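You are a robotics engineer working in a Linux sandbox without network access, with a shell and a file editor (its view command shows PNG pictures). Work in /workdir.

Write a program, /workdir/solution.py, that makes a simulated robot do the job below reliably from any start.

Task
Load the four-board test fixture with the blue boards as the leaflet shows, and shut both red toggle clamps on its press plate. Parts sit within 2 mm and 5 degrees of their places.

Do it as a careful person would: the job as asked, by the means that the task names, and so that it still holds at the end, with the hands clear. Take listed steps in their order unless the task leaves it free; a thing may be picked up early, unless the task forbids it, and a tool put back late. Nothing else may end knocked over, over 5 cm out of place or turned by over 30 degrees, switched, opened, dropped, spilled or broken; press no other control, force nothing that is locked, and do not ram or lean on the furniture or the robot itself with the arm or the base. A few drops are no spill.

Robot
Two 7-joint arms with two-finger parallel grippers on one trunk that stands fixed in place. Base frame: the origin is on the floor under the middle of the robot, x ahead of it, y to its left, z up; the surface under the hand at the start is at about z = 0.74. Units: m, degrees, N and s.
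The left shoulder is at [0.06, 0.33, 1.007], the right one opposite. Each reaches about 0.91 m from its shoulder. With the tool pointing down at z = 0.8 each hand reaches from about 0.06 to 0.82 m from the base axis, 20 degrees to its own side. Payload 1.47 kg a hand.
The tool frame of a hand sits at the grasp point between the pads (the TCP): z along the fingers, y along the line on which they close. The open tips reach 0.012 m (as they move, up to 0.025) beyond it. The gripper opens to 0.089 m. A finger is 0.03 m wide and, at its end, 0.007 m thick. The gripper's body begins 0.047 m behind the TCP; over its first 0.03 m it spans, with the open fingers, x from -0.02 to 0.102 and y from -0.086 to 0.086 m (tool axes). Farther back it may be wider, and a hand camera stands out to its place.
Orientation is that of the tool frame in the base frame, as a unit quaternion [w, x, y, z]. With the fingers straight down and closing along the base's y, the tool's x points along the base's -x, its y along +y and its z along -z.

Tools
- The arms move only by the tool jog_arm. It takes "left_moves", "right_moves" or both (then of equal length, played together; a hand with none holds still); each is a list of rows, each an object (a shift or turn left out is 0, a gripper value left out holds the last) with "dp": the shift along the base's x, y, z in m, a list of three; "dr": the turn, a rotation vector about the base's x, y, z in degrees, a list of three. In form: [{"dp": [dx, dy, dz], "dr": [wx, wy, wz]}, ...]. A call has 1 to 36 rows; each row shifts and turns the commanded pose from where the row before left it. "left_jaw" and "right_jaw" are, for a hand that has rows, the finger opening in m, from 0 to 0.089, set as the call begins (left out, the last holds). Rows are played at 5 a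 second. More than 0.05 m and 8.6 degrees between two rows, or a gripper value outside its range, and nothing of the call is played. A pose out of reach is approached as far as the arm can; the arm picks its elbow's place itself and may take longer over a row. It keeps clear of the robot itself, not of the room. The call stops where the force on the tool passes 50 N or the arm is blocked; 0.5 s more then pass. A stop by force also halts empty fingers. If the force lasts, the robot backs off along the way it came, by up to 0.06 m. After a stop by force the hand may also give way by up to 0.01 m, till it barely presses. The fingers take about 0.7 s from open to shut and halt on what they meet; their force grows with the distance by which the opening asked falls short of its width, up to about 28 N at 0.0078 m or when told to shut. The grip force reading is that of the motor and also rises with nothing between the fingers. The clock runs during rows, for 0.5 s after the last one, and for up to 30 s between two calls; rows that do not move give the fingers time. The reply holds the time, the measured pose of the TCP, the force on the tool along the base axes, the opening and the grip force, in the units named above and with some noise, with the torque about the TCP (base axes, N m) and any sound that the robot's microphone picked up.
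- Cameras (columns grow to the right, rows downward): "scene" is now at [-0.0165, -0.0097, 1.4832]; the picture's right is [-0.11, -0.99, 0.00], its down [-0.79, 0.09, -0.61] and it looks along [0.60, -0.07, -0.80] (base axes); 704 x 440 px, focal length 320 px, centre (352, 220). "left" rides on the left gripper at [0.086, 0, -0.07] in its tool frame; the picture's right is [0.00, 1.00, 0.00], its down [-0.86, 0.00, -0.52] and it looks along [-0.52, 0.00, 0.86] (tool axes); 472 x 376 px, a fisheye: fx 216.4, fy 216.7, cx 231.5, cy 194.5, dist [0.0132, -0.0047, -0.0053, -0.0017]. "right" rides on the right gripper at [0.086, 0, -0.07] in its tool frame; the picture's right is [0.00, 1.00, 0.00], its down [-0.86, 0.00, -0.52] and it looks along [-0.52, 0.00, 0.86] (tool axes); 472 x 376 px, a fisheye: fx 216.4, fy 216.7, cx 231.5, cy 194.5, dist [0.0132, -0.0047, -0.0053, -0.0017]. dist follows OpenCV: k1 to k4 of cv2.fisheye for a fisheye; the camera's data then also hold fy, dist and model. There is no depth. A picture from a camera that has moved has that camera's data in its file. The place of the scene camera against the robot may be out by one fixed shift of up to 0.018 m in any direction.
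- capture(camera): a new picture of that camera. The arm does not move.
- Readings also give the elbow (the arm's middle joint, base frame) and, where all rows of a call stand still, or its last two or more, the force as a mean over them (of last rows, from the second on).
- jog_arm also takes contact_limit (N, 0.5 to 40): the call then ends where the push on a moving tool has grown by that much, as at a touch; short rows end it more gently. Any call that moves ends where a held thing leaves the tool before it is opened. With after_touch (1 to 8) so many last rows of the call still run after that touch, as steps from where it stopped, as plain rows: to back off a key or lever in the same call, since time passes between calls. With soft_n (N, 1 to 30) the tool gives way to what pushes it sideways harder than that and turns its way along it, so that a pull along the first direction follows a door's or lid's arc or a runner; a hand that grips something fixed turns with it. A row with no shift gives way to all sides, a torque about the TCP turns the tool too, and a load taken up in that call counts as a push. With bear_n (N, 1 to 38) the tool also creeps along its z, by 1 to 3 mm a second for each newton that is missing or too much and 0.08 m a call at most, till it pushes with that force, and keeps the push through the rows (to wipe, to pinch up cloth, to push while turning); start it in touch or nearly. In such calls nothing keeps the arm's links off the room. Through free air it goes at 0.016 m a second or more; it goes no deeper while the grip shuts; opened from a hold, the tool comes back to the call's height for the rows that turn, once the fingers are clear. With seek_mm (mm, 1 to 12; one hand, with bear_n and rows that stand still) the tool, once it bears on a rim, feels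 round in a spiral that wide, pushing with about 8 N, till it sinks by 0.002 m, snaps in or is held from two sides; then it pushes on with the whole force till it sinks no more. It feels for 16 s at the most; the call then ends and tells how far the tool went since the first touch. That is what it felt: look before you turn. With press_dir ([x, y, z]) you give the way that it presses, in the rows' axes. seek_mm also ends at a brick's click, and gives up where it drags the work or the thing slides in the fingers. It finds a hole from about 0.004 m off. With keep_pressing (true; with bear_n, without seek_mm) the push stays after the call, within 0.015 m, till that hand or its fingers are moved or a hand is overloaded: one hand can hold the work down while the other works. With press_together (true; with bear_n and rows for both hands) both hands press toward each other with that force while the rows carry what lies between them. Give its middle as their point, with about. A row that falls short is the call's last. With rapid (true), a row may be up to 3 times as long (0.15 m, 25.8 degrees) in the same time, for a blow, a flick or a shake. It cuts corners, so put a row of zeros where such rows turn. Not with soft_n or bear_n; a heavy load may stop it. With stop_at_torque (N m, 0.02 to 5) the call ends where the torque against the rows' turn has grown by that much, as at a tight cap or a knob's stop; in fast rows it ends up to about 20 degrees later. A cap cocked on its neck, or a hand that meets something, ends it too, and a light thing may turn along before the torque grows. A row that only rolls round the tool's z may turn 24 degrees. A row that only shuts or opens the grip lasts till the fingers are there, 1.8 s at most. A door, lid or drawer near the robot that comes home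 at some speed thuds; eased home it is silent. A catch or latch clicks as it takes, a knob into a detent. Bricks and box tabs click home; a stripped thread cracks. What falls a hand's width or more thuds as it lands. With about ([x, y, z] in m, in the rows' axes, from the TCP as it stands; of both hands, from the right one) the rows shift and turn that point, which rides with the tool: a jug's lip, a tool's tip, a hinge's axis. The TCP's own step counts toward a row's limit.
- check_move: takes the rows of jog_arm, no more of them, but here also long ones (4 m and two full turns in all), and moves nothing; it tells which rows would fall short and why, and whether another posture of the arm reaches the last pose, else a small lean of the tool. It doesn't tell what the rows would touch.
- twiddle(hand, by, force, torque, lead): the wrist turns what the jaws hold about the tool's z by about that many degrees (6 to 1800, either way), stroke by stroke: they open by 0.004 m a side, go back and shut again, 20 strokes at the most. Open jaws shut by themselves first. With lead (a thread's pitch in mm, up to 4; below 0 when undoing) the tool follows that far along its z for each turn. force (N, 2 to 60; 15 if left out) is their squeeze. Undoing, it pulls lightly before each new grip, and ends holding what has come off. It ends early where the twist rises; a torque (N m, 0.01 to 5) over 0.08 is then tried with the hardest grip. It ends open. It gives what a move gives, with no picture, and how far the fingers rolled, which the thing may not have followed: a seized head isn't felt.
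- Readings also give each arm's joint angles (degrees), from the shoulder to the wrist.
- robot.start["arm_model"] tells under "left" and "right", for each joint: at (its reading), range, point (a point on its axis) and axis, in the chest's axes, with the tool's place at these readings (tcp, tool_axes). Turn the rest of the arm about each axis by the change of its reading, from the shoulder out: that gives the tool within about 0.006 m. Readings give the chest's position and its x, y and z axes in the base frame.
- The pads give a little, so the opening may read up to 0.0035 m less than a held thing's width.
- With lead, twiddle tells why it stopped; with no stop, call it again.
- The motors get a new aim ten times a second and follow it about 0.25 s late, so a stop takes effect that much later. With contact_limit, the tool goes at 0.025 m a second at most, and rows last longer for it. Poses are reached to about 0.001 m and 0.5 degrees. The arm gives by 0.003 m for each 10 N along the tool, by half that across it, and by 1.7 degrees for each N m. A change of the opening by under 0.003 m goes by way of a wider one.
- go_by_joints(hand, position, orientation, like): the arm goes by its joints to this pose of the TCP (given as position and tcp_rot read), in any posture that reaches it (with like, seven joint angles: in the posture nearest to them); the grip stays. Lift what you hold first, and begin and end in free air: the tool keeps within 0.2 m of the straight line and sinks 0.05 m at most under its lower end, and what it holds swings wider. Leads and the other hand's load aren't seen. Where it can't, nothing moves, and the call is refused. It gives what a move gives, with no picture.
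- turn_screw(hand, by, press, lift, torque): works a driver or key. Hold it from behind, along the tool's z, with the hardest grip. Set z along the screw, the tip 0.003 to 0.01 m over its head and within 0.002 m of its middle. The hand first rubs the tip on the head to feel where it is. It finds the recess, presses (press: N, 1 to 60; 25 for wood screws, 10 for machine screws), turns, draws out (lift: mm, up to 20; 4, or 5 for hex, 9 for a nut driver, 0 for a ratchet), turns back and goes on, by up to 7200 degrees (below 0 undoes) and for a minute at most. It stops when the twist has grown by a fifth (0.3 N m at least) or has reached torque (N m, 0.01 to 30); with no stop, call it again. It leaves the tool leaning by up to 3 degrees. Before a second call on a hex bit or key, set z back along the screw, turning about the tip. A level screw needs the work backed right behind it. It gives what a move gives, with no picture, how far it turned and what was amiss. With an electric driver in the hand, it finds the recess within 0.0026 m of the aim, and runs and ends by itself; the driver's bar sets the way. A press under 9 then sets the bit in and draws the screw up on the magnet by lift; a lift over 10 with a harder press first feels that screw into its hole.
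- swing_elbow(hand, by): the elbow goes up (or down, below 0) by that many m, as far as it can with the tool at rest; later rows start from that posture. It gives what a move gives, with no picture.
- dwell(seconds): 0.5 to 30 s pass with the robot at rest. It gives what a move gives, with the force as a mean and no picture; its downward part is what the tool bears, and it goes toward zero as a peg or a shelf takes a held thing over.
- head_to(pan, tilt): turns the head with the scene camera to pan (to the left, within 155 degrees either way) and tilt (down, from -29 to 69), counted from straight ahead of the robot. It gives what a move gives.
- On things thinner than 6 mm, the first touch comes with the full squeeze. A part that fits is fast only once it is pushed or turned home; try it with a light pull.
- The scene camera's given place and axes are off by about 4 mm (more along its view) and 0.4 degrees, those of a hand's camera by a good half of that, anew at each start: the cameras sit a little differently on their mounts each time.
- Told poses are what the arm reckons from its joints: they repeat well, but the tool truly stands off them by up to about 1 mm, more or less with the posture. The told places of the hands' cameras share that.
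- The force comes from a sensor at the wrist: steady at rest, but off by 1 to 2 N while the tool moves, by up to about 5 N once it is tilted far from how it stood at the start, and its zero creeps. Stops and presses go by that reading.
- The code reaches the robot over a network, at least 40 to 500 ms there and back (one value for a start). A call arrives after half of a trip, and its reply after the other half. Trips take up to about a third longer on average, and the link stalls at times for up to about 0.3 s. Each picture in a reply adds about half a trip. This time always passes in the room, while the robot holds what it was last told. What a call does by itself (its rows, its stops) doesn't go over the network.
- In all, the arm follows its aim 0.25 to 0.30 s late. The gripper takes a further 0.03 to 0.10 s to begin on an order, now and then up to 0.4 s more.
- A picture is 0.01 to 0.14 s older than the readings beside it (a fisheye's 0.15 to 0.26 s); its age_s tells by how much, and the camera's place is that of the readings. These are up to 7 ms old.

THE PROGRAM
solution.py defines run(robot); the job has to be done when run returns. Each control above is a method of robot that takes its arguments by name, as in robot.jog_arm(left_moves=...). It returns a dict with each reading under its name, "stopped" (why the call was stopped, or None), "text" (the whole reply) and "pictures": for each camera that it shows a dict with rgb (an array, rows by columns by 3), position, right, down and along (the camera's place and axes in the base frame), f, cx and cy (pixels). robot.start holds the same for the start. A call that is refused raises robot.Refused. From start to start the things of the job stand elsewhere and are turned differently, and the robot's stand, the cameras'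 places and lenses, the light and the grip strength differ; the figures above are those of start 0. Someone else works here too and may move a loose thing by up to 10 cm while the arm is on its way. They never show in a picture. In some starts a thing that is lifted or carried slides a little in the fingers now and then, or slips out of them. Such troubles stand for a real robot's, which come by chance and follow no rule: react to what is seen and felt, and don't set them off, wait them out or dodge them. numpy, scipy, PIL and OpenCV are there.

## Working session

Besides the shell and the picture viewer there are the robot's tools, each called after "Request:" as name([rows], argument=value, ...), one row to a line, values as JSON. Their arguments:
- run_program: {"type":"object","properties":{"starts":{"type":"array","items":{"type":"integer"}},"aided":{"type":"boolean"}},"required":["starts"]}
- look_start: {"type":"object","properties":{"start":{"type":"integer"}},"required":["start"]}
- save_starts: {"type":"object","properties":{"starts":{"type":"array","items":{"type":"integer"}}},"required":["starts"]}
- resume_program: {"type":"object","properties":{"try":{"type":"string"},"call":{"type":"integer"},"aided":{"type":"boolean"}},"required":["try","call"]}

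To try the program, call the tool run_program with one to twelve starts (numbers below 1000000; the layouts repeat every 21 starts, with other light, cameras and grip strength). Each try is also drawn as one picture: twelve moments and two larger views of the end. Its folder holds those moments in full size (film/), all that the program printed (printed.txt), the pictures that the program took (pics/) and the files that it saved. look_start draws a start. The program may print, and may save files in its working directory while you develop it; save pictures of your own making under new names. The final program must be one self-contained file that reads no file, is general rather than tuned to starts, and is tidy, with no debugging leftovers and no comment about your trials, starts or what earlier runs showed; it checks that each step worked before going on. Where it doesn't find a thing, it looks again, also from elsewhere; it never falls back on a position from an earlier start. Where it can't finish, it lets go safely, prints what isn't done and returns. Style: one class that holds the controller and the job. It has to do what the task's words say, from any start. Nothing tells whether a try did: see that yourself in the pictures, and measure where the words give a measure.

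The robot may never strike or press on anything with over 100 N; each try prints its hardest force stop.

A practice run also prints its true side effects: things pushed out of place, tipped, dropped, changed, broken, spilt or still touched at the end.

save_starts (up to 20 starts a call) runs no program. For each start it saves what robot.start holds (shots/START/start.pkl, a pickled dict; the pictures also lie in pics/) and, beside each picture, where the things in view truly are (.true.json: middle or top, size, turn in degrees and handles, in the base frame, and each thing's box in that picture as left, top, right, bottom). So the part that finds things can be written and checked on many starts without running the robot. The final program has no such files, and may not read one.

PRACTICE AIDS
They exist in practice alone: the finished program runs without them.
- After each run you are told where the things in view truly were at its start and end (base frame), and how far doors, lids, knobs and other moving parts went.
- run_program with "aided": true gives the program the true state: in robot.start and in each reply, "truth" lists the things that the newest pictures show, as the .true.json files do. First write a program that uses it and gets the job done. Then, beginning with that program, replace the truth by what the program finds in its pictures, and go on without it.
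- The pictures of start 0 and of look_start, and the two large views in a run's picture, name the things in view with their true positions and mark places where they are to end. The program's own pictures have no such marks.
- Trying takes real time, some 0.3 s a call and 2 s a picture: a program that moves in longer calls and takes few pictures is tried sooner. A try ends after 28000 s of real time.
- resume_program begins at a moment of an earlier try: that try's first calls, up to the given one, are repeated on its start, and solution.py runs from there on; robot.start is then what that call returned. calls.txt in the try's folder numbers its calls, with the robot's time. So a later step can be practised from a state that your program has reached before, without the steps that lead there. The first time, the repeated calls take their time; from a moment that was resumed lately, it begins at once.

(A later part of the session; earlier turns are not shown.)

```bash
cd /workdir && cat src/a_geom.py src/b_vision.py
```

```text
from types import SimpleNamespace

import cv2
import numpy as np
from scipy import ndimage
from scipy.spatial.transform import Rotation

# ------------------------------------------------------------------ poses and boxes

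UP = np.array([0.0, 0.0, 1.0])


def pose(position=(0, 0, 0), rotation=None):
    result = np.eye(4)
    result[:3, 3] = position
    if rotation is not None:
        result[:3, :3] = rotation
    return result


def turn(axis, degrees):
    return pose(rotation=Rotation.from_euler(axis, degrees, degrees=True).as_matrix())


def shift(x=0.0, y=0.0, z=0.0):
    return pose((x, y, z))


def twist(six):
    return pose(six[:3], Rotation.from_rotvec(six[3:]).as_matrix())


def inverse(frame):
    return pose(-frame[:3, :3].T @ frame[:3, 3], frame[:3, :3].T)


def apply(frame, points):
    return np.asarray(points) @ frame[:3, :3].T + frame[:3, 3]


def unit(vectors):
    return vectors / (np.linalg.norm(vectors, axis=-1, keepdims=True) + 1e-12)


def rotation_between(start, end):
    """Rotation vector in the base frame, in degrees."""
    return np.degrees(Rotation.from_matrix(end[:3, :3] @ start[:3, :3].T).as_rotvec())


def gap(a, b):
    """Distance and angle between two poses."""
    return np.linalg.norm(a[:3, 3] - b[:3, 3]), np.linalg.norm(rotation_between(a, b))


def blend(a, b, part):
    spin = Rotation.from_rotvec(np.radians(rotation_between(a, b)) * part).as_matrix()
    return pose(a[:3, 3] + (b[:3, 3] - a[:3, 3]) * part, spin @ a[:3, :3])


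def heading(frame):
    return np.degrees(np.arctan2(frame[1, 0], frame[0, 0]))


def lean(frame):
    return np.degrees(np.arccos(np.clip(frame[2, 2], -1, 1)))


def box(x, y, z):
    """A box as (pose, half sizes), from its span along each axis; one number n means -n to n."""
    spans = np.array([(-s, s) if np.isscalar(s) else sorted(s) for s in (x, y, z)], float)
    return pose(spans.mean(1)), (spans[:, 1] - spans[:, 0]) / 2


def placed(frame, boxes, grow=0.0):
    return [(frame @ middle, half + grow) for middle, half in boxes]


def hidden(points, eye, boxes):
    """Which points are hidden from the eye by one of the boxes."""
    result = np.zeros(len(points), bool)
    for middle, half in boxes:
        into = inverse(middle)
        start = apply(into, points)
        way = apply(into, eye) - start
        way[np.abs(way) < 1e-9] = 1e-9
        low, high = (-half - start) / way, (half - start) / way
        enter, leave = np.minimum(low, high).max(1), np.maximum(low, high).min(1)
        result |= (np.maximum(enter, 0) + 0.004 < np.minimum(leave, 1))
    return result


# ------------------------------------------------------------------ the gripper

def finger_reach(width):
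    """How far the finger tips stand beyond the TCP at this opening."""
    return 0.0252 - 2.1 * max(width - 0.01, 0) ** 2


def finger_boxes(width):
    tip, inner, boxes = finger_reach(width), width / 2, []
    for side in (-1, 1):
        boxes += [box(0.015, (side * inner, side * (inner + 0.007)), (tip - 0.042, tip)),
                  box(0.010, (side * inner, side * (inner + 0.0135)), (tip - 0.05, tip - 0.009)),
                  box(0.016, (side * inner, side * (inner + 0.026)), (tip - 0.08, tip - 0.04)),
                  box(0.008, (side * inner, side * (0.055 + 0.36 * width)), (tip - 0.1, tip - 0.052))]
    return boxes


PALM = [box((-0.024, 0.030), 0.052, (-0.10, -0.047))]
WRIST = [box(0.04, 0.052, (-0.16, -0.10)), box((-0.06, -0.03), 0.017, (-0.125, -0.08)),
         box((0.07, 0.11), 0.014, (-0.102, -0.066)), box((0.03, 0.075), 0.006, (-0.13, -0.085)),
         box(0.055, 0.055, (-0.30, -0.16))]
DOWN = turn('y', 180)
CAMERA = pose((0.086, 0, -0.07)) @ turn('y', -31.1) @ turn('z', 90)


# ------------------------------------------------------------------ pictures

def make_view(picture, mount=np.eye(4), blockers=()):
    """A picture with its camera; mount corrects the camera's told place."""
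    left, _, right = np.linalg.svd(np.array([picture[k] for k in ('right', 'down', 'along')], float).T)
    told = pose(picture['position'], left @ right)
    rgb = np.asarray(picture['rgb'], np.float32)
    rows, columns = rgb.shape[:2]
    level = np.median(rgb[rows // 8:rows * 2 // 3, columns // 5:-columns // 5].mean(2))
    return SimpleNamespace(
        told=told, frame=told @ mount, rgb=rgb / max(level, 30.0), blockers=list(blockers),
        focal=np.array([picture['f'], picture.get('fy', picture['f'])], float),
        centre=np.array([picture['cx'], picture['cy']], float), dist=picture.get('dist'))


def lens_gain(view, angle):
    return 1 + np.polyval(list(view.dist[::-1]) + [0], angle * angle)


def project(view, points, frame=None):
    local = apply(inverse(view.frame if frame is None else frame), points)
    if view.dist is None:
        return view.centre + view.focal * local[..., :2] / np.maximum(local[..., 2:], 1e-6)
    radius = np.linalg.norm(local[..., :2], axis=-1, keepdims=True) + 1e-12
    angle = np.minimum(np.arctan2(radius, local[..., 2:]), 1.4)
    return view.centre + view.focal * local[..., :2] * angle * lens_gain(view, angle) / radius


def in_picture(view, pixels, border=6):
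    size = np.array(view.rgb.shape[1::-1])
    inside = np.all((pixels > border) & (pixels < size - 1 - border), -1)
    if view.dist is not None:
        inside &= np.linalg.norm(pixels - view.centre, axis=-1) < size[0] / 2 - 4 - border
    return inside


def in_sight(view, points, blockers=()):
    return in_picture(view, project(view, points)) & ~hidden(points, view.frame[:3, 3], [*view.blockers, *blockers])


def sample(image, pixels):
    flat = pixels.reshape(-1, 2).astype(np.float32)
    rows = np.resize(flat, (len(flat) // 1000 + 1, 1000, 2))
    values = cv2.remap(image, rows, None, cv2.INTER_LINEAR, borderMode=cv2.BORDER_REPLICATE)
    return values.reshape(-1, image.shape[2])[:len(flat)].reshape(*pixels.shape[:-1], -1)


# ------------------------------------------------------------------ edge models
# An edge is a row of: point, tangent, the normals of its two faces, the colour weights by which its inner side
# stands out (zero: any change of colour), and whether it shows only as an outline of its body.

def line(start, end, face, outward, colour, outline=False, spacing=0.004):
    start, end = np.array(start, float), np.array(end, float)
    count = max(2, int(round(np.linalg.norm(end - start) / spacing)))
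    points = start + np.outer((np.arange(count) + 0.75) / (count + 0.5), end - start)
    rest = np.r_[unit(end - start), face, outward, colour, outline]
    return np.c_[points, np.tile(rest, (count, 1))]


def rectangle(x, y, z, colour, spacing=0.004, facing=1):
    middle, half = box(x, y, (z, z))
    corners = middle[:3, 3] + half * np.array([(-1, -1, 0), (1, -1, 0), (1, 1, 0), (-1, 1, 0), (-1, -1, 0)])
    return np.vstack([line(a, b, facing * UP, np.cross(unit(b - a), UP), colour, False, spacing)
                      for a, b in zip(corners, corners[1:])])


def circle(x, y, z, radius, colour, count=12, facing=1):
    angles = np.arange(count) * 2 * np.pi / count
    outward = np.c_[np.cos(angles), np.sin(angles), np.zeros(count)]
    return np.c_[(x, y, z) + radius * outward, np.cross(UP, outward), np.tile(facing * UP, (count, 1)), outward,
                 np.tile(np.r_[colour, 0], (count, 1))]


def outline(body, colour, spacing=0.004):
    """The twelve edges of a box, each of which counts where it bounds the box in the picture."""
    middle, half = body
    edges, axes = [], np.eye(3)
    for along in range(3):
        for first in (-1, 1):
            for second in (-1, 1):
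                a, b = first * axes[along - 1], second * axes[along - 2]
                at, reach = middle[:3, 3] + (a + b) * half, axes[along] * half
                edges.append(line(at - reach, at + reach, a, b, colour, True, spacing))
    return np.vstack(edges)


def visible_edges(model, frame, view, blockers=()):
    """The model's edges that show in the view: their rows, pixels and outward directions in the picture."""
    eye = apply(inverse(frame), view.frame[:3, 3])
    edges = model.edges(eye) if callable(model.edges) else model.edges
    toward = unit(eye - edges[:, :3])
    first, second = (toward * edges[:, 6:9]).sum(1), (toward * edges[:, 9:12]).sum(1)
    edges = edges[np.where(edges[:, 15] > 0, first * second < 0, first > 0.15)]
    edges = edges[~hidden(edges[:, :3], eye, model.solids)]
    edges = edges[in_sight(view, apply(frame, edges[:, :3]), blockers)]
    points = edges[:, :3]
    pixels = project(view, apply(frame, points))
    along = unit(project(view, apply(frame, points + 1e-4 * edges[:, 3:6])) - pixels)
    outward = edges[:, 9:12] + edges[:, 6:9] * edges[:, 15:]
    across = along[:, ::-1] * (1, -1)
    side = ((project(view, apply(frame, points + 1e-4 * outward)) - pixels) * across).sum(1)
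    return edges, pixels, across * np.sign(side)[:, None]


def contrast(change, colour):
    """How strongly a change of colour from inside to outside fits an edge's weights."""
    return np.where(colour.any(-1), -(change * colour).sum(-1), 2.5 * np.linalg.norm(change, axis=-1))


def match_edges(model, frame, view, reach, blockers=()):
    """Looks across each visible edge for its place in the picture."""
    edges, pixels, across = visible_edges(model, frame, view, blockers)
    if not len(edges):
        return SimpleNamespace(view=view, points=edges[:, :3], pixels=pixels, across=across, strength=np.zeros(0))
    steps = np.arange(-reach - 3, reach + 3.01, 0.5)
    spots = pixels[:, None] + steps[:, None] * across[:, None]
    sideways = across[:, None, ::-1] * (1, -1)
    profile = np.mean([sample(view.rgb, spots + s * sideways) for s in (-1, 0, 1)], 0)
    change = ndimage.gaussian_filter1d(profile, 1.4, axis=1, order=1, mode='nearest') * 6
    response = contrast(change, edges[:, None, 12:15])
    peak = (response >= np.roll(response, 1, 1)) & (response >= np.roll(response, -1, 1)) & (np.abs(steps) <= reach)
    merit = np.where(peak, np.minimum(response, 1.5) * np.exp(-0.5 * (steps / reach) ** 2), 0)
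    best, row = np.clip(merit.argmax(1), 1, len(steps) - 2), np.arange(len(edges))
    before, at, after = (response[row, best + k] for k in (-1, 0, 1))
    offset = steps[best] + 0.25 * np.clip((after - before) / np.maximum(2 * at - before - after, 1e-6), -1, 1)
    return SimpleNamespace(view=view, points=edges[:, :3], pixels=pixels + offset[:, None] * across, across=across,
                           strength=np.where(merit.max(1) > 0, at, 0))


def fit(model, frame, views, freedom, reaches=(4, 3, 2, 1.5), blockers=(), mount_freedom=None):
    """Moves the model till its edges lie on those of the pictures.

    freedom is the doubt about the first guess along and about the model's axes (m, degrees). With mount_freedom
    the camera's mount is fitted too. quality is the share of the visible edges that were found in place.
    """
    doubt = np.array([*freedom, *(mount_freedom or ())], float).reshape(-1, 3)
    doubt[1::2] = np.radians(doubt[1::2])
    doubt = doubt.ravel()
    state, starts = np.zeros(len(doubt)), [view.frame for view in views]

    def unpack(x):
        x = x * doubt
        return frame @ twist(x[:6]), twist(x[6:]) if mount_freedom else np.eye(4)

    def misses(x):
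        moved, mount = unpack(x)
        return np.concatenate([((project(m.view, apply(moved, m.points), start @ mount) - m.pixels) * m.across).sum(1)
                               for m, start in zip(matches, starts)])

    for reach in reaches:
        moved, mount = unpack(state)
        matches = [match_edges(model, moved, SimpleNamespace(**{**vars(view), 'frame': view.frame @ mount}), reach,
                               blockers) for view in views]
        strength = np.concatenate([m.strength for m in matches])
        if len(strength) < 12:
            return SimpleNamespace(frame=frame, mount=np.eye(4), quality=0.0, count=0)
        trust = np.clip((strength - 0.1) / 0.5, 0, 1)
        miss = misses(state)
        slope = np.array([(misses(state + 1e-3 * e) - miss) / 1e-3 for e in np.eye(len(state))]).T
        step = np.zeros(len(state))
        for width in (reach, reach / 2, reach / 3, reach / 4, reach / 4):
            weight = trust / (1 + ((miss + slope @ step) / width) ** 2) ** 2
            step = -np.linalg.solve(slope.T @ (slope * weight[:, None]) + np.eye(len(state)),
                                    slope.T @ (weight * miss) + state)
        state = state + step
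    found = (np.abs(misses(state)) < 0.8) & (strength > 0.2)
    moved, mount = unpack(state)
    return SimpleNamespace(frame=moved, mount=mount, quality=found.mean(), count=int(found.sum()))


def sweep(model, frames, views, radius, blockers=()):
    """Slides each of the poses over the bench within the radius; gives (score, pose), the best first."""
    per_pixel = min(np.linalg.norm(v.frame[:3, 3] - frames[0][:3, 3]) / v.focal[0] for v in views)
    ticks = np.linspace(-radius, radius, 2 * min(int(np.ceil(radius / (2 * per_pixel))), 10) + 1)
    moves = np.stack(np.meshgrid(ticks, ticks), -1).reshape(-1, 2)
    blur = max(1.3, 0.6 * (ticks[1] - ticks[0]) / per_pixel)
    slopes = [np.dstack(np.gradient(cv2.GaussianBlur(v.rgb, (0, 0), blur), axis=(1, 0))) * 2.5 * blur for v in views]
    results = []
    for frame in frames:
        total, count = np.zeros(len(moves)), 20
        for view, slope in zip(views, slopes):
            edges, pixels, across = visible_edges(model, frame, view, blockers)
            if not len(edges):
                continue
            points = apply(frame, edges[:, :3])
            drift = np.stack([(project(view, points + 1e-3 * e) - pixels) / 1e-3 for e in np.eye(3)[:2]])
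            spots = pixels + np.tensordot(moves, drift, 1)
            change = (sample(slope[..., :3], spots) * across[:, :1] + sample(slope[..., 3:], spots) * across[:, 1:])
            total += np.clip(contrast(change, edges[:, 12:15]), -0.6, 0.6).sum(1)
            count += len(edges)
        results.append((total.max() / count, shift(*moves[total.argmax()]) @ frame))
    return sorted(results, key=lambda result: -result[0])
```

```bash
cd /workdir && cat src/c_models.py src/d_arm.py src/e_find.py
```

```text
# ------------------------------------------------------------------ the parts
# Each part has x along its length, y toward the back of the fixture and its origin in the middle of its underside;
# the fixture's origin is in the middle of its top.

LIGHT, BLUE, BROWN, GOLD, CLEAR, GREY, RED, ANY = np.array(
    [(0.8, 0.8, 0.8), (-1.5, -1.5, 3), (3, -3, 0), (2, 2, -4), (0, -7, 7), (4, -3, 0), (3, -1.5, -1.5), (0, 0, 0)], float)
DARK = -LIGHT
SIDES = (-1, 1)
BENCH_HEIGHT, FIXTURE_HEIGHT = 0.74, 0.042
BUSHES = [(side * 0.106, 0.052) for side in SIDES]
SLOTS = [(side * 0.052, row * 0.031) for row in (1, -1) for side in SIDES]
SLOT_HEIGHT = 0.011
POST_LENGTH, BUSH_DEPTH, SOCKET_FLOOR = 0.073, 0.0175, 0.004
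CLAMP_PIVOT, CLAMP_OPEN = (0.135, 0.045), 58.0


def grasps(roll, width, opening, low, high, tilts):
    """Ways to pinch an upright body in a part's middle between two heights, as tool poses in the part's frame."""
    pad = np.array([(x, 0, finger_reach(width) - z) for x in np.linspace(-0.015, 0.015, 31)
                    for z in np.linspace(0, 0.04, 41)])
    result = []
    for side in (0, 180):
        for tilt in tilts:
            spin = turn('z', roll + side) @ turn('y', 180 + tilt)
            touch = apply(spin, pad)
            rise = low - touch[:, 2].min()
            x, y, _ = touch[touch[:, 2] + rise < high].mean(0)
            result.append(SimpleNamespace(tool=shift(-x, -y, rise) @ spin, width=width, opening=opening, tilt=tilt))
    return result


def fixture_model():
    edges = [rectangle((x - 0.002, x + 0.002), (y - 0.002, y + 0.002), 0, GOLD, 0.01)[::2]
             for x in 0.008 * (np.arange(16) - 7.5) for y in (-0.008, 0, 0.008)]
    edges.append(rectangle(0.1588, 0.0838, 0, GREY, 0.008))
    solids = []
    for side, (x, y) in zip(SIDES, BUSHES):
        inner, outer, half, top = side * 0.1236, side * 0.162, 0.0197, 0.0375
        solids += [box((inner, outer), half, (0, top)), box((inner, side * 0.21), 0.012, (top, 0.11))]
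        edges += [circle(x, y, 0, 0.009, GOLD, 16), circle(x, y, 0, 0.0048, DARK, 16),
                  line((inner, -half, 0), (inner, half, 0), (-side, 0, 0), -UP, DARK, True)]
        for end in SIDES:
            foot, face = (inner, end * half, 0), (0, end, 0)
            edges += [line(foot, (inner, end * half, top), (-side, 0, 0), face, DARK, True),
                      line(foot, (side * 0.155, end * half, 0), face, -UP, DARK, True)]
    return SimpleNamespace(name='fixture', edges=np.vstack(edges), solids=solids)


def holder_model():
    body = box(0.045, 0.016, (0, 0.0192))
    posts = [box((side * 0.019, side * 0.031), 0.006, (0, 0.077)) for side in SIDES]
    return SimpleNamespace(name='post holder', edges=outline(body, DARK), solids=[body] + posts, count=1, mark=0.015,
                           bulk=[body, box(0.061, 0.009, (0, 0.006))], turns=range(0, 180, 6))


def post_model():
    def edges(eye):
        toward = unit(eye * (1, 1, 0))
        sideways = np.cross(UP, toward)
        flanks = [line(0.005 * side * sideways + 0.003 * UP, 0.005 * side * sideways + 0.062 * UP, toward,
                       side * sideways, ANY, False, 0.002) for side in SIDES]
        foot = circle(0, 0, 0.001, 0.005, ANY, 48)
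        return np.vstack(flanks + [foot[foot[:, 9:12] @ toward > 0.2], circle(0, 0, POST_LENGTH, 0.0025, ANY, 16)])

    return SimpleNamespace(
        name='guide post', edges=edges, solids=[], bulk=[box(0.005, 0.005, (0, POST_LENGTH))], count=2,
        grasps=grasps(0, 0.010, 0.026, 0.043, 0.068, range(-48, 49, 6))[:17], spins=[turn('z', a) for a in range(0, 360, 15)],
        seats=[shift(x, y, -BUSH_DEPTH) for x, y in BUSHES], entry=[(0, 0, BUSH_DEPTH + 0.012), (0, 0, BUSH_DEPTH + 0.004)])


def nest_model():
    grip = box(0.0055, 0.0253, (0.005, 0.025))
    edges = [rectangle(0.12, 0.07, 0.005, BROWN, 0.008), outline(grip, 0.5 * DARK - 0.7 * BROWN),
             rectangle(0.0202, (-0.067, -0.057), 0.005, LIGHT)]
    edges += [circle(x, y, 0.005, 0.0051, -BROWN, 16) for x, y in BUSHES]
    edges += [circle(x + i * 0.029, y + j * 0.016, SLOT_HEIGHT, 0.00415, LIGHT)
              for x, y in SLOTS for i in SIDES for j in SIDES]
    return SimpleNamespace(
        name='probe nest', edges=np.vstack(edges), solids=[grip], count=1, mark=0.018, turns=range(0, 360, 4),
        bulk=[box(0.12, 0.07, (0, 0.005)), box(0.085, 0.051, (0.005, SLOT_HEIGHT)), grip],
        grasps=grasps(90, 0.011, 0.022, 0.009, 0.025, range(-35, 36, 5)), spins=[shift()],
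        seats=[shift()], entry=[(0, -0.11, 0.062), (0, 0, 0.062)])


def board_model():
    card = box(0.035, 0.022, (0, 0.0016))
    relay, plug = box(0.0119, 0.008, (0.0016, 0.0173)), box(0.0201, (0.0136, 0.0206), (0.0016, 0.0075))
    edges = [rectangle(0.035, 0.022, 0.0016, BLUE, 0.003), outline(relay, 0.5 * DARK - 0.7 * BLUE, 0.003),
             rectangle(0.0201, (0.0136, 0.0206), 0.0075, LIGHT, 0.003)]
    for side in SIDES:
        edges += [circle(side * 0.029, -0.016, 0.0016, 0.0039, 0.6 * GOLD, 16),
                  circle(side * 0.029, -0.016, 0.0016, 0.0022, 1.5 * DARK, 10)]
    tilts = range(-42, 43, 7)
    return SimpleNamespace(
        name='board', edges=np.vstack(edges), solids=[relay, plug], count=4, mark=0.003, turns=range(0, 360, 10),
        bulk=[card, plug, relay], spins=[shift()],
        grasps=grasps(0, 0.016, 0.028, 0.0096, 0.0173, tilts) + grasps(90, 0.0238, 0.036, 0.0096, 0.0173, tilts),
        seats=[shift(x, y, SLOT_HEIGHT) for x, y in SLOTS], entry=[(0, 0, 0.02), (0, 0, 0.011)])


def plate_model():
    sheet, bar = box(0.1198, 0.0698, (0.027, 0.035)), box(0.0444, 0.0067, (0.0518, 0.0637))
    stems = [box((side * 0.0337, side * 0.0445), 0.0062, (0.035, 0.0518)) for side in SIDES]
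    screws = [(side * 0.108, y) for side in SIDES for y in (-0.0558, 0.028)]
    legs = [box((x - 0.004, x + 0.004), (y - 0.004, y + 0.004), (0, 0.027)) for x, y in screws]
    edges = [outline(sheet, CLEAR, 0.008), outline(bar, DARK)] + [outline(stem, DARK) for stem in stems]
    edges += [circle(x, y, 0.0358, 0.0036, ANY, 10) for x, y in screws]
    edges += [circle(x, y, 0.035, 0.00585, ANY, 12) for x, y in BUSHES]
    edges += [circle(x + side * 0.022, y - 0.003, 0.027, 0.0037, 1.5 * LIGHT, 10) for x, y in SLOTS for side in SIDES]
    return SimpleNamespace(
        name='press plate', edges=np.vstack(edges), solids=[bar] + stems, count=1, mark=0.055, turns=range(0, 360, 4),
        bulk=[sheet, box(0.078, 0.038, (0.0076, 0.027)), *legs, *stems, bar],
        grasps=grasps(0, 0.0134, 0.034, 0.041, 0.0637, range(-35, 36, 5)), spins=[shift()],
        seats=[shift(z=0.005)], entry=[(0, -0.11, 0.03), (0, 0, 0.03)])


def lever_model():
    """The red grip of a clamp, with z from its pivot to its end."""
    def edges(eye):
        toward = unit(eye * (1, 1, 0))
        sideways = np.cross(UP, toward)
        return np.vstack([line(0.0068 * side * sideways + 0.05 * UP, 0.0072 * side * sideways + 0.074 * UP, toward,
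                               side * sideways, RED, False, 0.002) for side in SIDES])

    return SimpleNamespace(name='clamp lever', edges=edges, solids=[], bulk=[box(0.007, 0.007, (0, 0.081))],
                           grasps=grasps(0, 0.013, 0.032, 0.056, 0.08, range(-50, 51, 10)))


FIXTURE, HOLDER, POST, NEST, BOARD, PLATE, LEVER = (
    make() for make in (fixture_model, holder_model, post_model, nest_model, board_model, plate_model, lever_model))


def lever_frame(side, angle):
    """The pose of a clamp's lever in the fixture's frame, opened by this angle."""
    return turn('z', 90 - 90 * side) @ shift(CLAMP_PIVOT[0], 0, CLAMP_PIVOT[1]) @ turn('y', angle)


def clamp_boxes(side, shut):
    """The clamp without its lever."""
    base = [box((0.1236, 0.162), 0.0197, (0, 0.0375)), box((0.128, 0.158), 0.009, (0.0375, 0.064))]
    if shut:
        bar = [box((0.096, 0.15), 0.006, (0.052, 0.064)), box((0.1, 0.116), 0.008, (0.04, 0.078))]
    else:
        bar = [box((0.139, 0.151), 0.006, (0.05, 0.107)), box((0.122, 0.168), 0.008, (0.087, 0.103))]
    return placed(turn('z', 90 - 90 * side), base + bar)


BENCH = box(0.61, (-0.445, 0.35), (-0.2, -FIXTURE_HEIGHT))
BODY = box(0.163, 0.088, (-FIXTURE_HEIGHT, 0))
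RACK = box(0.2, (-0.157, -0.107), (-FIXTURE_HEIGHT, -0.033))
LEAFLET = placed(shift(0, 0.122, -FIXTURE_HEIGHT) @ turn('x', -31.8), [box((-0.255, 0.185), (0, 0.01), (0, 0.32))])[0]
FENCE, WALL = box((0.61, 0.7), 1, 1), box(1, (0.36, 0.5), 1)
STATION = [BENCH, BODY, RACK, LEAFLET, FENCE, WALL, box(0.182, 0.012, (-FIXTURE_HEIGHT, -0.035))]


# ------------------------------------------------------------------ the arms

def make_arm(description, chest):
    axes = unit(np.array(description['axis'], float)) @ chest[:3, :3].T
    points = apply(chest, description['point'])
    return SimpleNamespace(
        at=np.radians(description['at']), limits=np.radians(description['range']), axes=axes, points=points,
        cross=np.cross(np.eye(3), axes[:, None]), shoulder=points[0],
        tool=chest @ pose(description['tcp'], np.array(description['tool_axes'], float).T))


def forward(arm, joints):
    """For rows of joint angles: the tool's poses, and the axes and points of the joints."""
    frames = np.tile(np.eye(4), (len(joints), 1, 1))
    axes, points = np.zeros((2, len(joints), 7, 3))
    for k in range(7):
        axes[:, k] = frames[:, :3, :3] @ arm.axes[k]
        points[:, k] = frames[:, :3, :3] @ arm.points[k] + frames[:, :3, 3]
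        angle, cross = (joints[:, k] - arm.at[k])[:, None, None], arm.cross[k]
        step = np.tile(np.eye(4), (len(joints), 1, 1))
        step[:, :3, :3] += np.sin(angle) * cross + (1 - np.cos(angle)) * (cross @ cross)
        step[:, :3, 3] = arm.points[k] - step[:, :3, :3] @ arm.points[k]
        frames = frames @ step
    return frames @ arm.tool, axes, points


def solve(arm, targets, slack=0):
    """Joint angles (degrees) that reach the poses with the elbow up, and their strain (inf: out of bounds)."""
    targets = np.asarray(targets)
    wrists = targets[:, :3, 3] - 0.25 * targets[:, :3, 2] - arm.shoulder
    joints = np.tile(np.radians([0.0, 20, 0, 95, 0, 65, 0]), (len(targets), 1))
    joints[:, 0] = np.arctan2(wrists[:, 1], wrists[:, 0]) * np.sign(arm.axes[0, 2])
    local = np.einsum('nji,nj->ni', forward(arm, joints)[0][:, :3, :3], targets[:, :3, 0])
    joints[:, 6] = np.arctan2(local[:, 1], local[:, 0]) * np.sign(arm.axes[6] @ arm.tool[:3, 2])
    for _ in range(18):
        frames, axes, points = forward(arm, joints)
        spin = Rotation.from_matrix(targets[:, :3, :3] @ frames[:, :3, :3].transpose(0, 2, 1)).as_rotvec()
        miss = np.c_[targets[:, :3, 3] - frames[:, :3, 3], 0.3 * spin]
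        slope = np.concatenate([np.cross(axes, frames[:, None, :3, 3] - points), 0.3 * axes], 2)
        slope[:, 2] = 0
        step = (slope @ np.linalg.solve(slope.transpose(0, 2, 1) @ slope + 1e-4 * np.eye(6), miss[..., None]))[..., 0]
        joints += step / np.maximum(1, np.abs(step).max(1, keepdims=True) / 0.4)
        joints[:, 3] = np.clip(joints[:, 3], np.radians(28), np.radians(175))
    joints = (np.degrees(joints) + 180) % 360 - 180
    spare = np.c_[joints[:, 3] - 35, 160 - joints[:, 3], 100 - np.abs(joints[:, 4]), joints[:, 5] - 5,
                  166 - np.abs(joints[:, 6]), 100 - np.abs(joints[:, 0])]
    strain = (np.clip(1 - spare / 25, 0, None) ** 2).sum(1)
    return joints, np.where((np.linalg.norm(miss, axis=1) < 5e-4) & (spare.min(1) > -slack), strain, np.inf)


def unfold(arm, tools):
    """Poses as rows of position, tilt (a rotation vector) and roll, the roll counted the way the wrist can go."""
    tools = np.array(tools)
    axes = np.cross(-UP, tools[:, :3, 2])
    tilts = unit(axes) * np.arctan2(np.linalg.norm(axes, axis=1), -tools[:, 2, 2])[:, None]
    rest = DOWN[:3, :3] @ Rotation.from_rotvec(-tilts).as_matrix() @ tools[:, :3, :3]
    rolls = np.arctan2(rest[:, 1, 0], rest[:, 0, 0])
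    wrist = np.radians(solve(arm, tools)[0][:, 6]) * np.sign(arm.axes[6] @ arm.tool[:3, 2])
    rolls += 2 * np.pi * np.round((wrist - wrist[0] - rolls + rolls[0]) / (2 * np.pi))
    return np.c_[tools[:, :3, 3], tilts, rolls]


def stretch(first, last, step, degrees):
    """Evenly spaced poses from after the first unfolded pose to the last."""
    change = last - first
    angle = np.degrees(np.linalg.norm(change[3:6]) + abs(change[6]))
    count = int(np.ceil(max(np.linalg.norm(change[:3]) / step, angle / degrees, 1e-6)))
    states = first + np.outer(np.arange(1, count + 1) / count, change)
    tools = np.tile(np.eye(4), (count, 1, 1))
    tools[:, :3, 3] = states[:, :3]
    tools[:, :3, :3] = (Rotation.from_rotvec(states[:, 3:6]).as_matrix() @ DOWN[:3, :3]
                        @ Rotation.from_rotvec(states[:, 6:] * UP).as_matrix())
    return list(tools)


# ------------------------------------------------------------------ keeping clear

CORNERS = np.array([(x, y, z) for x in SIDES for y in SIDES for z in SIDES], float)
EXITS = [UP] + [UP + slope * turn('z', a)[:3, 0] for slope in (0.35, 0.8) for a in range(0, 360, 45)]


def solid(boxes, wire=False):
    """Boxes as arrays, with their corners or, for a wire frame, with points along their edges too."""
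    points = [apply(middle, CORNERS * half) for middle, half in boxes]
    if wire:
        points += [apply(middle, outline(box(*half), ANY, 0.01)[:, :3]) for middle, half in boxes]
    points = np.vstack(points)
    return SimpleNamespace(into=np.array([inverse(middle)[:3] for middle, _ in boxes]).transpose(1, 0, 2),
                           halves=np.array([half for _, half in boxes], np.float32).T[..., None],
                           points=np.vstack([points.T, np.ones(len(points))]).astype(np.float32))


def distance(body, frame, other):
    """The least distance, along a box's axes, from the body's points at this pose to the other's boxes."""
    local = ((other.into.reshape(-1, 4) @ frame).astype(np.float32) @ body.points).reshape(3, -1, body.points.shape[1])
    local = np.abs(local, out=local)
    local -= other.halves
    return float(local.max(0).min())


def clearance(tool, body, room):
    return min(distance(body, tool, room), distance(room, inverse(tool), body))


def tightness(spare):
    return 2.5 * max(0, 1 - spare / 0.008) ** 2 if spare > 0.001 else np.inf


def under(point, boxes, margin):
    """Whether the point, seen from above, lies in one of the boxes."""
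    return hidden(np.array([point - UP * 0.3]), point + UP * 0.1, placed(np.eye(4), boxes, margin))[0]


def gripper(width, load=()):
    return solid([*finger_boxes(width), *PALM, *WRIST, *load], wire=True)


def way_out(tool, body, room, rise, exits=EXITS):
    """The steepest way up from the pose that stays clear: its direction, and its least clearance."""
    best = UP, -np.inf
    for way in exits:
        spare = np.inf
        for height in np.arange(0.015, rise + 0.01, 0.015):
            spare = min(spare, clearance(shift(*way * height) @ tool, body, room))
            if spare < best[1]:
                break
        if spare > best[1] + 0.001:
            best = way, spare
        if spare > 0.008:
            break
    return best


def route(arm, start, goal, body, room, floor):
    """The lowest clear way between two poses that stays above the floor, as rows of poses; None if there is none."""
    ends = [(end[:3, 3], clearance(end, body, room) - 0.001) for end in (start, goal)]
    lowest = floor - min((end[2, :3] @ body.points[:3]).min() for end in (start, goal))
    first, last = unfold(arm, [start, goal])
    outs = [way_out(end, body, room, 0.12)[0] for end in (start, goal)]
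    front = np.array([-0.12, 0, 0, 0, 0, 0, 0])

    def clear(a, b):
        return all(clearance(tool, body, room) > min(
            0.012, *(spare + max(0, np.linalg.norm(tool[:2, 3] - at[:2]) - 0.03) / 10 for at, spare in ends))
            for tool in stretch(a, b, 0.012, 7))

    def ways():
        if min(first[2], last[2]) > lowest or (np.abs(last - first) < (0.05, 0.05, 1, 0.5, 0.5, 1, 0.7)).all():
            yield first, last
        for height in lowest + np.array([0, 0.015, 0.03, 0.05, 0.07, 0.1, 0.13, 0.17, 0.22]):
            a, b = (end + np.r_[out * max(height - end[2], 0), 0, 0, 0, 0] for end, out in zip((first, last), outs))
            for middle in ([], [np.r_[a[:3], b[3:]]], [b + front], [a + front], [a + front, b + front]):
                yield first, a, *middle, b, last

    for way in ways():
        legs = [(a, b) for a, b in zip(way, way[1:]) if np.abs(b - a).max() > 1e-4]
        if all(clear(a, b) for a, b in legs):
            rows = [tool for a, b in legs for tool in stretch(a, b, 0.035, 8) + stretch(b, b, 1, 1)] + [goal]
            joints, strain = solve(arm, rows, slack=8)
            if np.isfinite(strain).all() and np.abs(np.diff(joints, axis=0)).max(initial=0) < 45:
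                return rows
    return None


def viewpoint(point, away, spin):
    """The tool's pose with this orientation that shows the point in the free part of its camera's picture."""
    return shift(*point - apply(spin @ CAMERA, away * unit(np.array([0, -0.22, 1])))) @ spin


# ------------------------------------------------------------------ finding the parts

LYING = (0.01, 0.01, 0.002, 0.5, 0.5, 5)
LOOSE = (0.01, 0.01, 0.008, 10, 10, 5)
STANDING = (0.003, 0.003, 0.001, 0.2, 0.2, 2)
FIXED = (0.0015, 0.0015, 0.0007, 0.15, 0.15, 0.4)
IN_HAND = (0.003, 0.003, 0.003, 4, 4, 3)
CELL = 0.003


def plan_view(view, height):
    """The picture as a map of the plane at this height: its points, and its colours against those of the mat."""
    points = np.stack(np.meshgrid(np.arange(0.1, 1.0, CELL), np.arange(-0.8, 0.8, CELL), [height]), -1)[:, :, 0]
    pixels = project(view, points)
    inside = in_picture(view, pixels)
    colours = sample(view.rgb, pixels)
    green = inside & (2 * colours[..., 1] - colours[..., 0] - colours[..., 2] > 0.12)
    mat = np.median(colours[green], 0) if green.any() else np.ones(3)
    return points, np.where(inside[..., None], colours / mat, 1.0)


def spread(mask, size):
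    return cv2.GaussianBlur(mask.astype(np.float32), (0, 0), size / CELL)


def colour_spots(model, view, height):
    """Places at this height where the colours suggest the part, the likeliest first."""
    points, colours = plan_view(view, height)
    red, green, blue = np.moveaxis(colours / (colours.mean(2, keepdims=True) + 0.1), 2, 0)
    dark = spread(colours.mean(2) < 0.6, 0.012)
    if model is BOARD:
        mask = (blue - green > 0.3) & (blue - red > 0.3)
        score = spread(mask, 0.016) - spread(mask, 0.05)
    elif model is NEST:
        dark = spread((colours.mean(2) < 0.6) & (red - blue < 0.3), 0.012)
        score = 3 * dark * (spread((red - green > 0.35) & (red - blue > 0.35), 0.035) - 0.3)
    elif model is PLATE:
        pale = (blue - green > 0.07) & (blue - red > -0.01) & (blue - green < 0.3) & (colours.mean(2) > 0.7)
        score = 3 * dark * spread(pale, 0.04)
    elif model is HOLDER:
        score = spread(colours.mean(2) < 0.7, 0.016) - 1.5 * spread(colours.mean(2) < 0.7, 0.05)
    else:
        redness = np.maximum(red - green - np.maximum(green - blue, 0), 0)
        score = spread(redness, 0.005) - spread(redness, 0.02)
    peaks = (score == ndimage.maximum_filter(score, 15)) & (score > 0.1)
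    spots = points[peaks][np.argsort(-score[peaks])]
    return spots[in_sight(view, spots)]


def settle(model, guesses, views, radius, freedom, blockers=(), tries=3):
    """The best fit near the guessed poses."""
    fits = [fit(model, frame, views, freedom, (3, 3, 2, 2, 1.5), blockers)
            for _, frame in sweep(model, guesses, views, radius, blockers)[:tries]]
    return max(fits, key=lambda found: found.quality)
```

```bash
cd /workdir && sed -n 1,330p src/f_job.py
```

```text
# ------------------------------------------------------------------ the controller and the job

HANDS = ('left', 'right')
WIDE = 0.089
HOVER = 0.045
CRUISE = 0.03
TRIALS = [(0, 0), (0, 0), (0.001, 0), (-0.001, 0), (0, 0.001), (0, -0.001)]
PARKING = {hand: shift(0.34, side * 0.35, 1.06) @ turn('x', 180) for hand, side in zip(HANDS, (1, -1))}


class FixtureLoader:
    """Loads the fixture with one hand at a time while the other is parked. A step that fails raises RuntimeError."""

    def __init__(self, robot):
        self.robot, self.readings = robot, robot.start
        chest = pose(robot.start['chest position'], np.array(robot.start['chest axes'], float).T)
        self.arms = {hand: make_arm(robot.start['arm_model'][hand], chest) for hand in HANDS}
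        self.mounts = {camera: np.eye(4) for camera in (*HANDS, 'scene')}
        self.aims = {hand: self.tool(hand) for hand in HANDS}
        self.hand = None
        self.held = None
        self.fixture = None
        self.fixture_by = {}
        self.levers = {side: CLAMP_OPEN for side in SIDES}
        self.things = []
        self.hints = []

    # ---- readings and moves

    def call(self, control, **arguments):
        try:
            reply = getattr(self.robot, control)(**arguments)
        except self.robot.Refused as refusal:
            raise RuntimeError(f'{control} was refused: {refusal}') from refusal
        if 'left_position' in reply:
            self.readings = reply
        return reply

    def tool(self, hand=None):
        hand = hand or self.hand
        w, x, y, z = self.readings[f'{hand}_tcp_rot']
        return pose(self.readings[f'{hand}_position'], Rotation.from_quat((x, y, z, w)).as_matrix())

    def width(self, hand=None):
        return self.readings[f'{hand or self.hand}_grip_width']

    def play(self, poses, jaw=None, **options):
        """Moves the working hand through the poses, one a row; tells why it stopped early, or None.

        Rows count from the commanded pose, which is tracked here: it is steadier than the measured one.
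        """
        hand = self.hand
        if jaw is not None:
            options[f'{hand}_jaw'] = jaw
        for first in range(0, len(poses), 36):
            part = poses[first:first + 36]
            options[f'{hand}_moves'] = [{'dp': (b[:3, 3] - a[:3, 3]).tolist(), 'dr': rotation_between(a, b).tolist()}
                                        for a, b in zip([self.aims[hand], *part], part)]
            stopped = self.call('jog_arm', **options)['stopped']
            astray = stopped or gap(part[-1], self.tool())[0] > 0.01
            self.aims[hand] = self.tool() if astray else blend(part[-1], self.tool(), 0.3)
            if self.held and self.width() < 0.5 * self.held.grasp.width:
                lost, self.held = self.held, None
                self.lose(lost, (self.tool() @ lost.in_hand)[:3, 3])
                raise RuntimeError(f'the {lost.model.name} slipped out of the fingers')
            if astray:
                return stopped or 'it fell short'
        return None

    def move(self, *goals, step=0.02, **options):
        """Moves the working hand on straight lines through the goals, with a short rest at each."""
        poses = []
        for a, b in zip([self.aims[self.hand], *goals], goals):
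            count = int(np.ceil(max(gap(a, b)[0] / step, gap(a, b)[1] / 5, 1e-6)))
            poses += [blend(a, b, (k + 1) / count) for k in range(count)] + [b]
        return self.play(poses, **options)

    def set_jaw(self, opening):
        self.play([self.aims[self.hand]] * 2, opening)

    def reset_posture(self, hand):
        x, y, z, w = Rotation.from_matrix(PARKING[hand][:3, :3]).as_quat()
        self.call('go_by_joints', hand=hand, position=PARKING[hand][:3, 3].tolist(), orientation=[w, x, y, z],
                  like=solve(self.arms[hand], [PARKING[hand]])[0][0].tolist())
        self.aims[hand] = self.tool(hand)

    def use(self, hand):
        """Makes this the working hand (or none), after parking the one that worked before."""
        if self.hand not in (hand, None):
            self.travel(PARKING[self.hand], WIDE)
            wanted = solve(self.arms[self.hand], [PARKING[self.hand]])[0][0]
            if np.abs(wanted - self.readings[f'{self.hand}_joint angles']).max() > 20:
                self.reset_posture(self.hand)
        self.hand = hand
        if hand in self.fixture_by:
            self.adopt(self.fixture_by[hand])

    def adopt(self, fixture):
        """Takes this as the fixture's pose and moves all that is known along: each arm reckons a little differently."""
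        for thing in self.things:
            thing.frame = fixture @ inverse(self.fixture) @ thing.frame
        self.fixture = fixture

    # ---- what is in the way

    def clamps(self, without=None):
        boxes = []
        for side, angle in self.levers.items():
            boxes += clamp_boxes(side, angle < CLAMP_OPEN / 2)
            if side != without:
                boxes += placed(lever_frame(side, angle), LEVER.bulk)
        return placed(self.fixture, boxes)

    def obstacles(self, without=(), lever=None):
        boxes = placed(self.fixture, STATION) + self.clamps(lever)
        for thing in self.things:
            if thing is not self.held and all(thing is not other for other in without):
                boxes += placed(thing.frame, thing.model.bulk)
        return boxes

    def room(self, hand, without=(), lever=None):
        parked = placed(PARKING[HANDS[hand == 'left']], [box(0.13, 0.13, (-0.45, 0.04))])
        return solid(self.obstacles(without, lever) + parked)

    def screens(self, thing=None):
        """The boxes that may hide this thing, or the fixture, from a camera."""
        boxes = self.clamps() + placed(self.fixture, [LEAFLET, box(0.158, 0.083, (-FIXTURE_HEIGHT, -0.002))])
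        for other in self.things:
            if other is not thing:
                boxes += placed(other.frame, other.model.bulk)
        return boxes

    def travel(self, goal, jaw=None):
        """Takes the working hand, with what it holds, round everything to the goal."""
        load = placed(self.held.in_hand, self.held.model.bulk) if self.held else []
        body = gripper(max(self.width(), jaw or 0), load)
        rows = route(self.arms[self.hand], self.tool(), goal, body, self.room(self.hand), self.fixture[2, 3] + CRUISE)
        if rows is None:
            raise RuntimeError(f'the {self.hand} hand has no clear way')
        stopped = self.play(rows, jaw)
        if stopped or gap(self.tool(), goal)[0] > 0.006:
            raise RuntimeError(f'the {self.hand} hand did not get there: {stopped}')

    # ---- looking

    def view_of(self, camera, picture):
        blockers = []
        for hand in HANDS:
            own = finger_boxes(self.width(hand)) + PALM
            blockers += placed(self.tool(hand), own if hand == camera else own + WRIST, 0.0015)
        return make_view(picture, self.mounts[camera], blockers)

    def capture(self, camera=None):
        camera = camera or self.hand
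        if self.held:
            self.held.frame = self.tool() @ self.held.in_hand
        return self.view_of(camera, self.call('capture', camera=camera)['pictures'][camera])

    def look_at(self, point, distance, hands=HANDS, unlike=()):
        """A picture of the point from the easiest free place that differs from those of the given views."""
        options = []
        for hand in hands:
            arm, room, body = self.arms[hand], self.room(hand), gripper(WIDE)
            outward = heading(pose(rotation=np.outer(point - arm.shoulder, (1, 0, 0))))
            tools = [viewpoint(point, distance, turn('z', outward) @ turn('y', 180 - tilt) @ turn('z', roll))
                     for tilt in (-15, 0, 15, 30, 45) for roll in range(30, 331, 30)]
            for tool, strain in zip(tools, solve(arm, tools)[1]):
                eye = tool @ CAMERA
                if np.isfinite(strain) and clearance(tool, body, room) > 0.025:
                    way, angle = gap(self.tool(hand), tool)
                    slant = np.degrees(np.arccos(unit(eye[:3, 3] - point)[2]))
                    cost = strain + 2 * way + angle / 200 + (slant / 45) ** 2 + 0.7 * (hand != self.hand)
                    cost += 3 * hidden(np.array([point + 0.02 * UP]), eye[:3, 3], self.clamps()).sum()
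                    cost += 3 * sum(gap(eye, v.frame)[1] < 75 and gap(eye, v.frame)[0] < 0.2 for v in unlike)
                    options.append((cost, hand, tool))
        if not options:
            return None
        _, hand, tool = min(options, key=lambda option: option[0])
        self.use(hand)
        self.travel(tool, WIDE)
        return self.capture()

    def find_fixture(self):
        """Finds the fixture roughly by its two red levers."""
        for pan, tilt in ((0, 48), (-12, 40), (12, 40), (0, 58)):
            self.call('head_to', pan=pan, tilt=tilt)
            view = self.capture('scene')
            top = BENCH_HEIGHT + FIXTURE_HEIGHT
            grip = apply(lever_frame(1, CLAMP_OPEN), 0.0625 * UP)
            spots = colour_spots(LEVER, view, top + grip[2])[:14]
            fits = []
            for left, right in ((a, b) for a in spots for b in spots if abs(a[1] - b[1] - 2 * grip[0]) < 0.04):
                guess = shift(*(left + right)[:2] / 2, top) @ turn('z', np.degrees(np.arctan2(*(right - left)[1::-1])))
                fits.append(settle(FIXTURE, [guess @ turn('z', a) for a in range(-4, 5, 2)], [view], 0.02, LYING))
            best = max(fits, key=lambda found: found.quality, default=None)
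            if best and best.quality > 0.3:
                self.fixture = best.frame
                return view
        raise RuntimeError('the fixture was not found')

    def calibrate(self, hand):
        """Measures the fixture, and with it the true place of the hand's camera on its mount."""
        views = []
        for away in (0.26, 0.2, 0.24, 0.28, 0.22):
            views.append(self.look_at(self.fixture[:3, 3], away, [hand], views))
            if len(views) == 1:
                guesses = [self.fixture @ turn('z', angle) for angle in range(-3, 4)]
                rough = settle(FIXTURE, guesses, views, 0.03, (0.01, 0.01, 0.01, 0.5, 0.5, 3)).frame
                self.adopt(shift(*rough[:2, 3], BENCH_HEIGHT + FIXTURE_HEIGHT) @ turn('z', heading(rough)))
            if len(views) >= 3:
                found = fit(FIXTURE, self.fixture, views, (0.005, 0.005, 3e-5, 0.005, 0.005, 1), (8, 6, 4, 3, 2, 2, 1.5),
                            mount_freedom=(0.004, 0.004, 0.004, 0.5, 0.5, 0.5))
                if found.quality > 0.6:
                    self.adopt(found.frame)
                    self.fixture_by[hand], self.mounts[hand] = found.frame, found.mount
                    for view in views:
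                        view.frame = view.told @ found.mount
                    return views
        raise RuntimeError(f'the {hand} camera does not show the fixture clearly')

    def known(self, model):
        return [thing for thing in self.things if thing.model is model]

    def lose(self, thing, last_seen):
        self.things = [other for other in self.things if other is not thing]
        self.hints.append((thing.model, np.r_[last_seen[:2], BENCH_HEIGHT]))

    def leads(self, model, view):
        """Places on the bench or the fixture where the view suggests a part of this kind that is not yet known."""
        taken = [b for t in self.things if model is not BOARD or t.model is BOARD for b in placed(t.frame, t.model.bulk)]
        if model is not BOARD:
            taken += placed(self.fixture, STATION[1:]) + self.clamps()
        places = []
        for level, support in ((-FIXTURE_HEIGHT, BENCH), (0.011, BODY)):
            height = self.fixture[2, 3] + level
            for spot in colour_spots(model, view, height + model.mark):
                over = apply(inverse(self.fixture @ support[0]), spot)[:2]
                seen = not hidden(spot[None], view.frame[:3, 3], self.screens()[:-1]).any()
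                if (np.abs(over) < support[1][:2]).all() and seen and not under(spot, taken, 0.006):
                    places.append(np.r_[spot[:2], height])
        return places

    def spot(self, view, models):
        """Notes the parts of these kinds that the view shows and that were not known."""
        for model in models:
            for place in self.leads(model, view)[:6]:
                others = self.known(model)
                if len(others) < model.count and all(np.linalg.norm(t.frame[:3, 3] - place) > 0.035 for t in others):
                    found = settle(model, [shift(*place) @ turn('z', a) for a in model.turns], [view], 0.024,
                                   LOOSE if model is BOARD else LYING, self.screens())
                    if found.quality > 0.55 and found.count > 40 and all(gap(t.frame, found.frame)[0] > 0.02 for t in others):
                        self.things.append(SimpleNamespace(model=model, frame=found.frame, seat=None))

    def search(self, model):
        """Looks for the missing parts of this kind: where they were last, where the head sees some, then all over."""
        def places():
            yield from (place for kind, place in self.hints[-1:] if kind is model)
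            self.use(None)
            yield from self.leads(model, self.capture('scene'))[:4]
            yield from apply(self.fixture, [(x, y, -FIXTURE_HEIGHT) for x, y in (
                (0, -0.22), (-0.28, -0.25), (-0.42, -0.1), (-0.27, 0.03), (0, 0), (0.27, 0.05), (0.42, -0.1), (0.28, -0.25))])

        views = []
        for place in places() if len(self.known(model)) < model.count else ():
            if not under(place, [b for t in self.known(model) for b in placed(t.frame, model.bulk)], 0.006):
                view = self.look_at(place, 0.26, unlike=views[-1:])
                if view:
                    views.append(view)
                    self.spot(view, (BOARD, NEST, PLATE, HOLDER))
            if len(self.known(model)) == model.count:
                break

    # ---- planning a grasp

    def holds(self, hand, model, frames, offsets):
        """The tool's poses for each pose, grasp and spin of the part, and the arm's worst strain over the offsets."""
        tools = np.array([[[frame @ spin @ grasp.tool for spin in model.spins] for grasp in model.grasps]
                          for frame in frames])
        flat = tools.reshape(-1, 4, 4)
        strain = solve(self.arms[hand], flat)[1]
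        for offset in offsets:
            able = np.isfinite(strain)
            if able.any():
                further = solve(self.arms[hand], shift(*self.fixture[:3, :3] @ offset) @ flat[able])[1]
                strain[able] = np.maximum(strain[able], further)
        return tools, strain.reshape(tools.shape[:3])

    def plan(self, thing, goals, entry):
        """The best hand and grasp for taking the thing to one of the goals; None if there is none."""
        model, options, best = thing.model, [], None
        for hand in HANDS:
            room = self.room(hand, [thing])
            takes, take_strain = self.holds(hand, model, [thing.frame], [HOVER * UP])
            gives, give_strain = self.holds(hand, model, goals, entry)
            costs = take_strain.min(2) + give_strain.min(2) + [(grasp.tilt / 35) ** 2 for grasp in model.grasps]
            options += [SimpleNamespace(cost=costs[g, k] + 0.4 * (hand != self.hand), hand=hand, room=room, goal=g, thing=thing,
                                        grasp=model.grasps[k], takes=(takes[0, k], take_strain[0, k]),
                                        gives=(gives[g, k], give_strain[g, k]))
                        for g, k in np.argwhere(np.isfinite(costs))]
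        for option in sorted(options, key=lambda option: option.cost):
            if best and option.cost >= best.cost:
                break
            self.detail(option, thing, entry)
            if option.cost < (best.cost if best else np.inf):
                body = gripper(option.grasp.width, placed(option.in_hand, model.bulk))
                if route(self.arms[option.hand], option.above, option.before, body, option.room,
                         self.fixture[2, 3] + CRUISE):
                    best = option
        return best

    def detail(self, option, thing, entry):
        """Chooses an option's poses at both ends, and adds to its cost for coming near other things."""
        body, room = gripper(option.grasp.opening), option.room
        steps = [shift(*self.fixture[:3, :3] @ offset) for offset in entry]

        def easiest(tools, strains, steps):
            spares = [min(clearance(step @ tool, body, room) for step in steps) if np.isfinite(strain) else 0
                      for tool, strain in zip(tools, strains)]
            costs = strains - strains.min() + [tightness(spare) for spare in spares]
            option.cost += costs.min()
            return tools[costs.argmin()]

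        option.take = easiest(*option.takes, [shift(), shift(z=HOVER / 2)] if thing.model is POST else [shift()])
        option.give = easiest(*option.gives, [shift(), *steps])
        option.before, option.in_hand = steps[0] @ option.give, inverse(option.take) @ thing.frame
        option.cost += (gap(self.tool(option.hand), option.take)[1] + gap(option.take, option.give)[1]) / 400
        if np.isfinite(option.cost):
            load = [] if thing.model is POST else placed(option.in_hand, thing.model.bulk)
```

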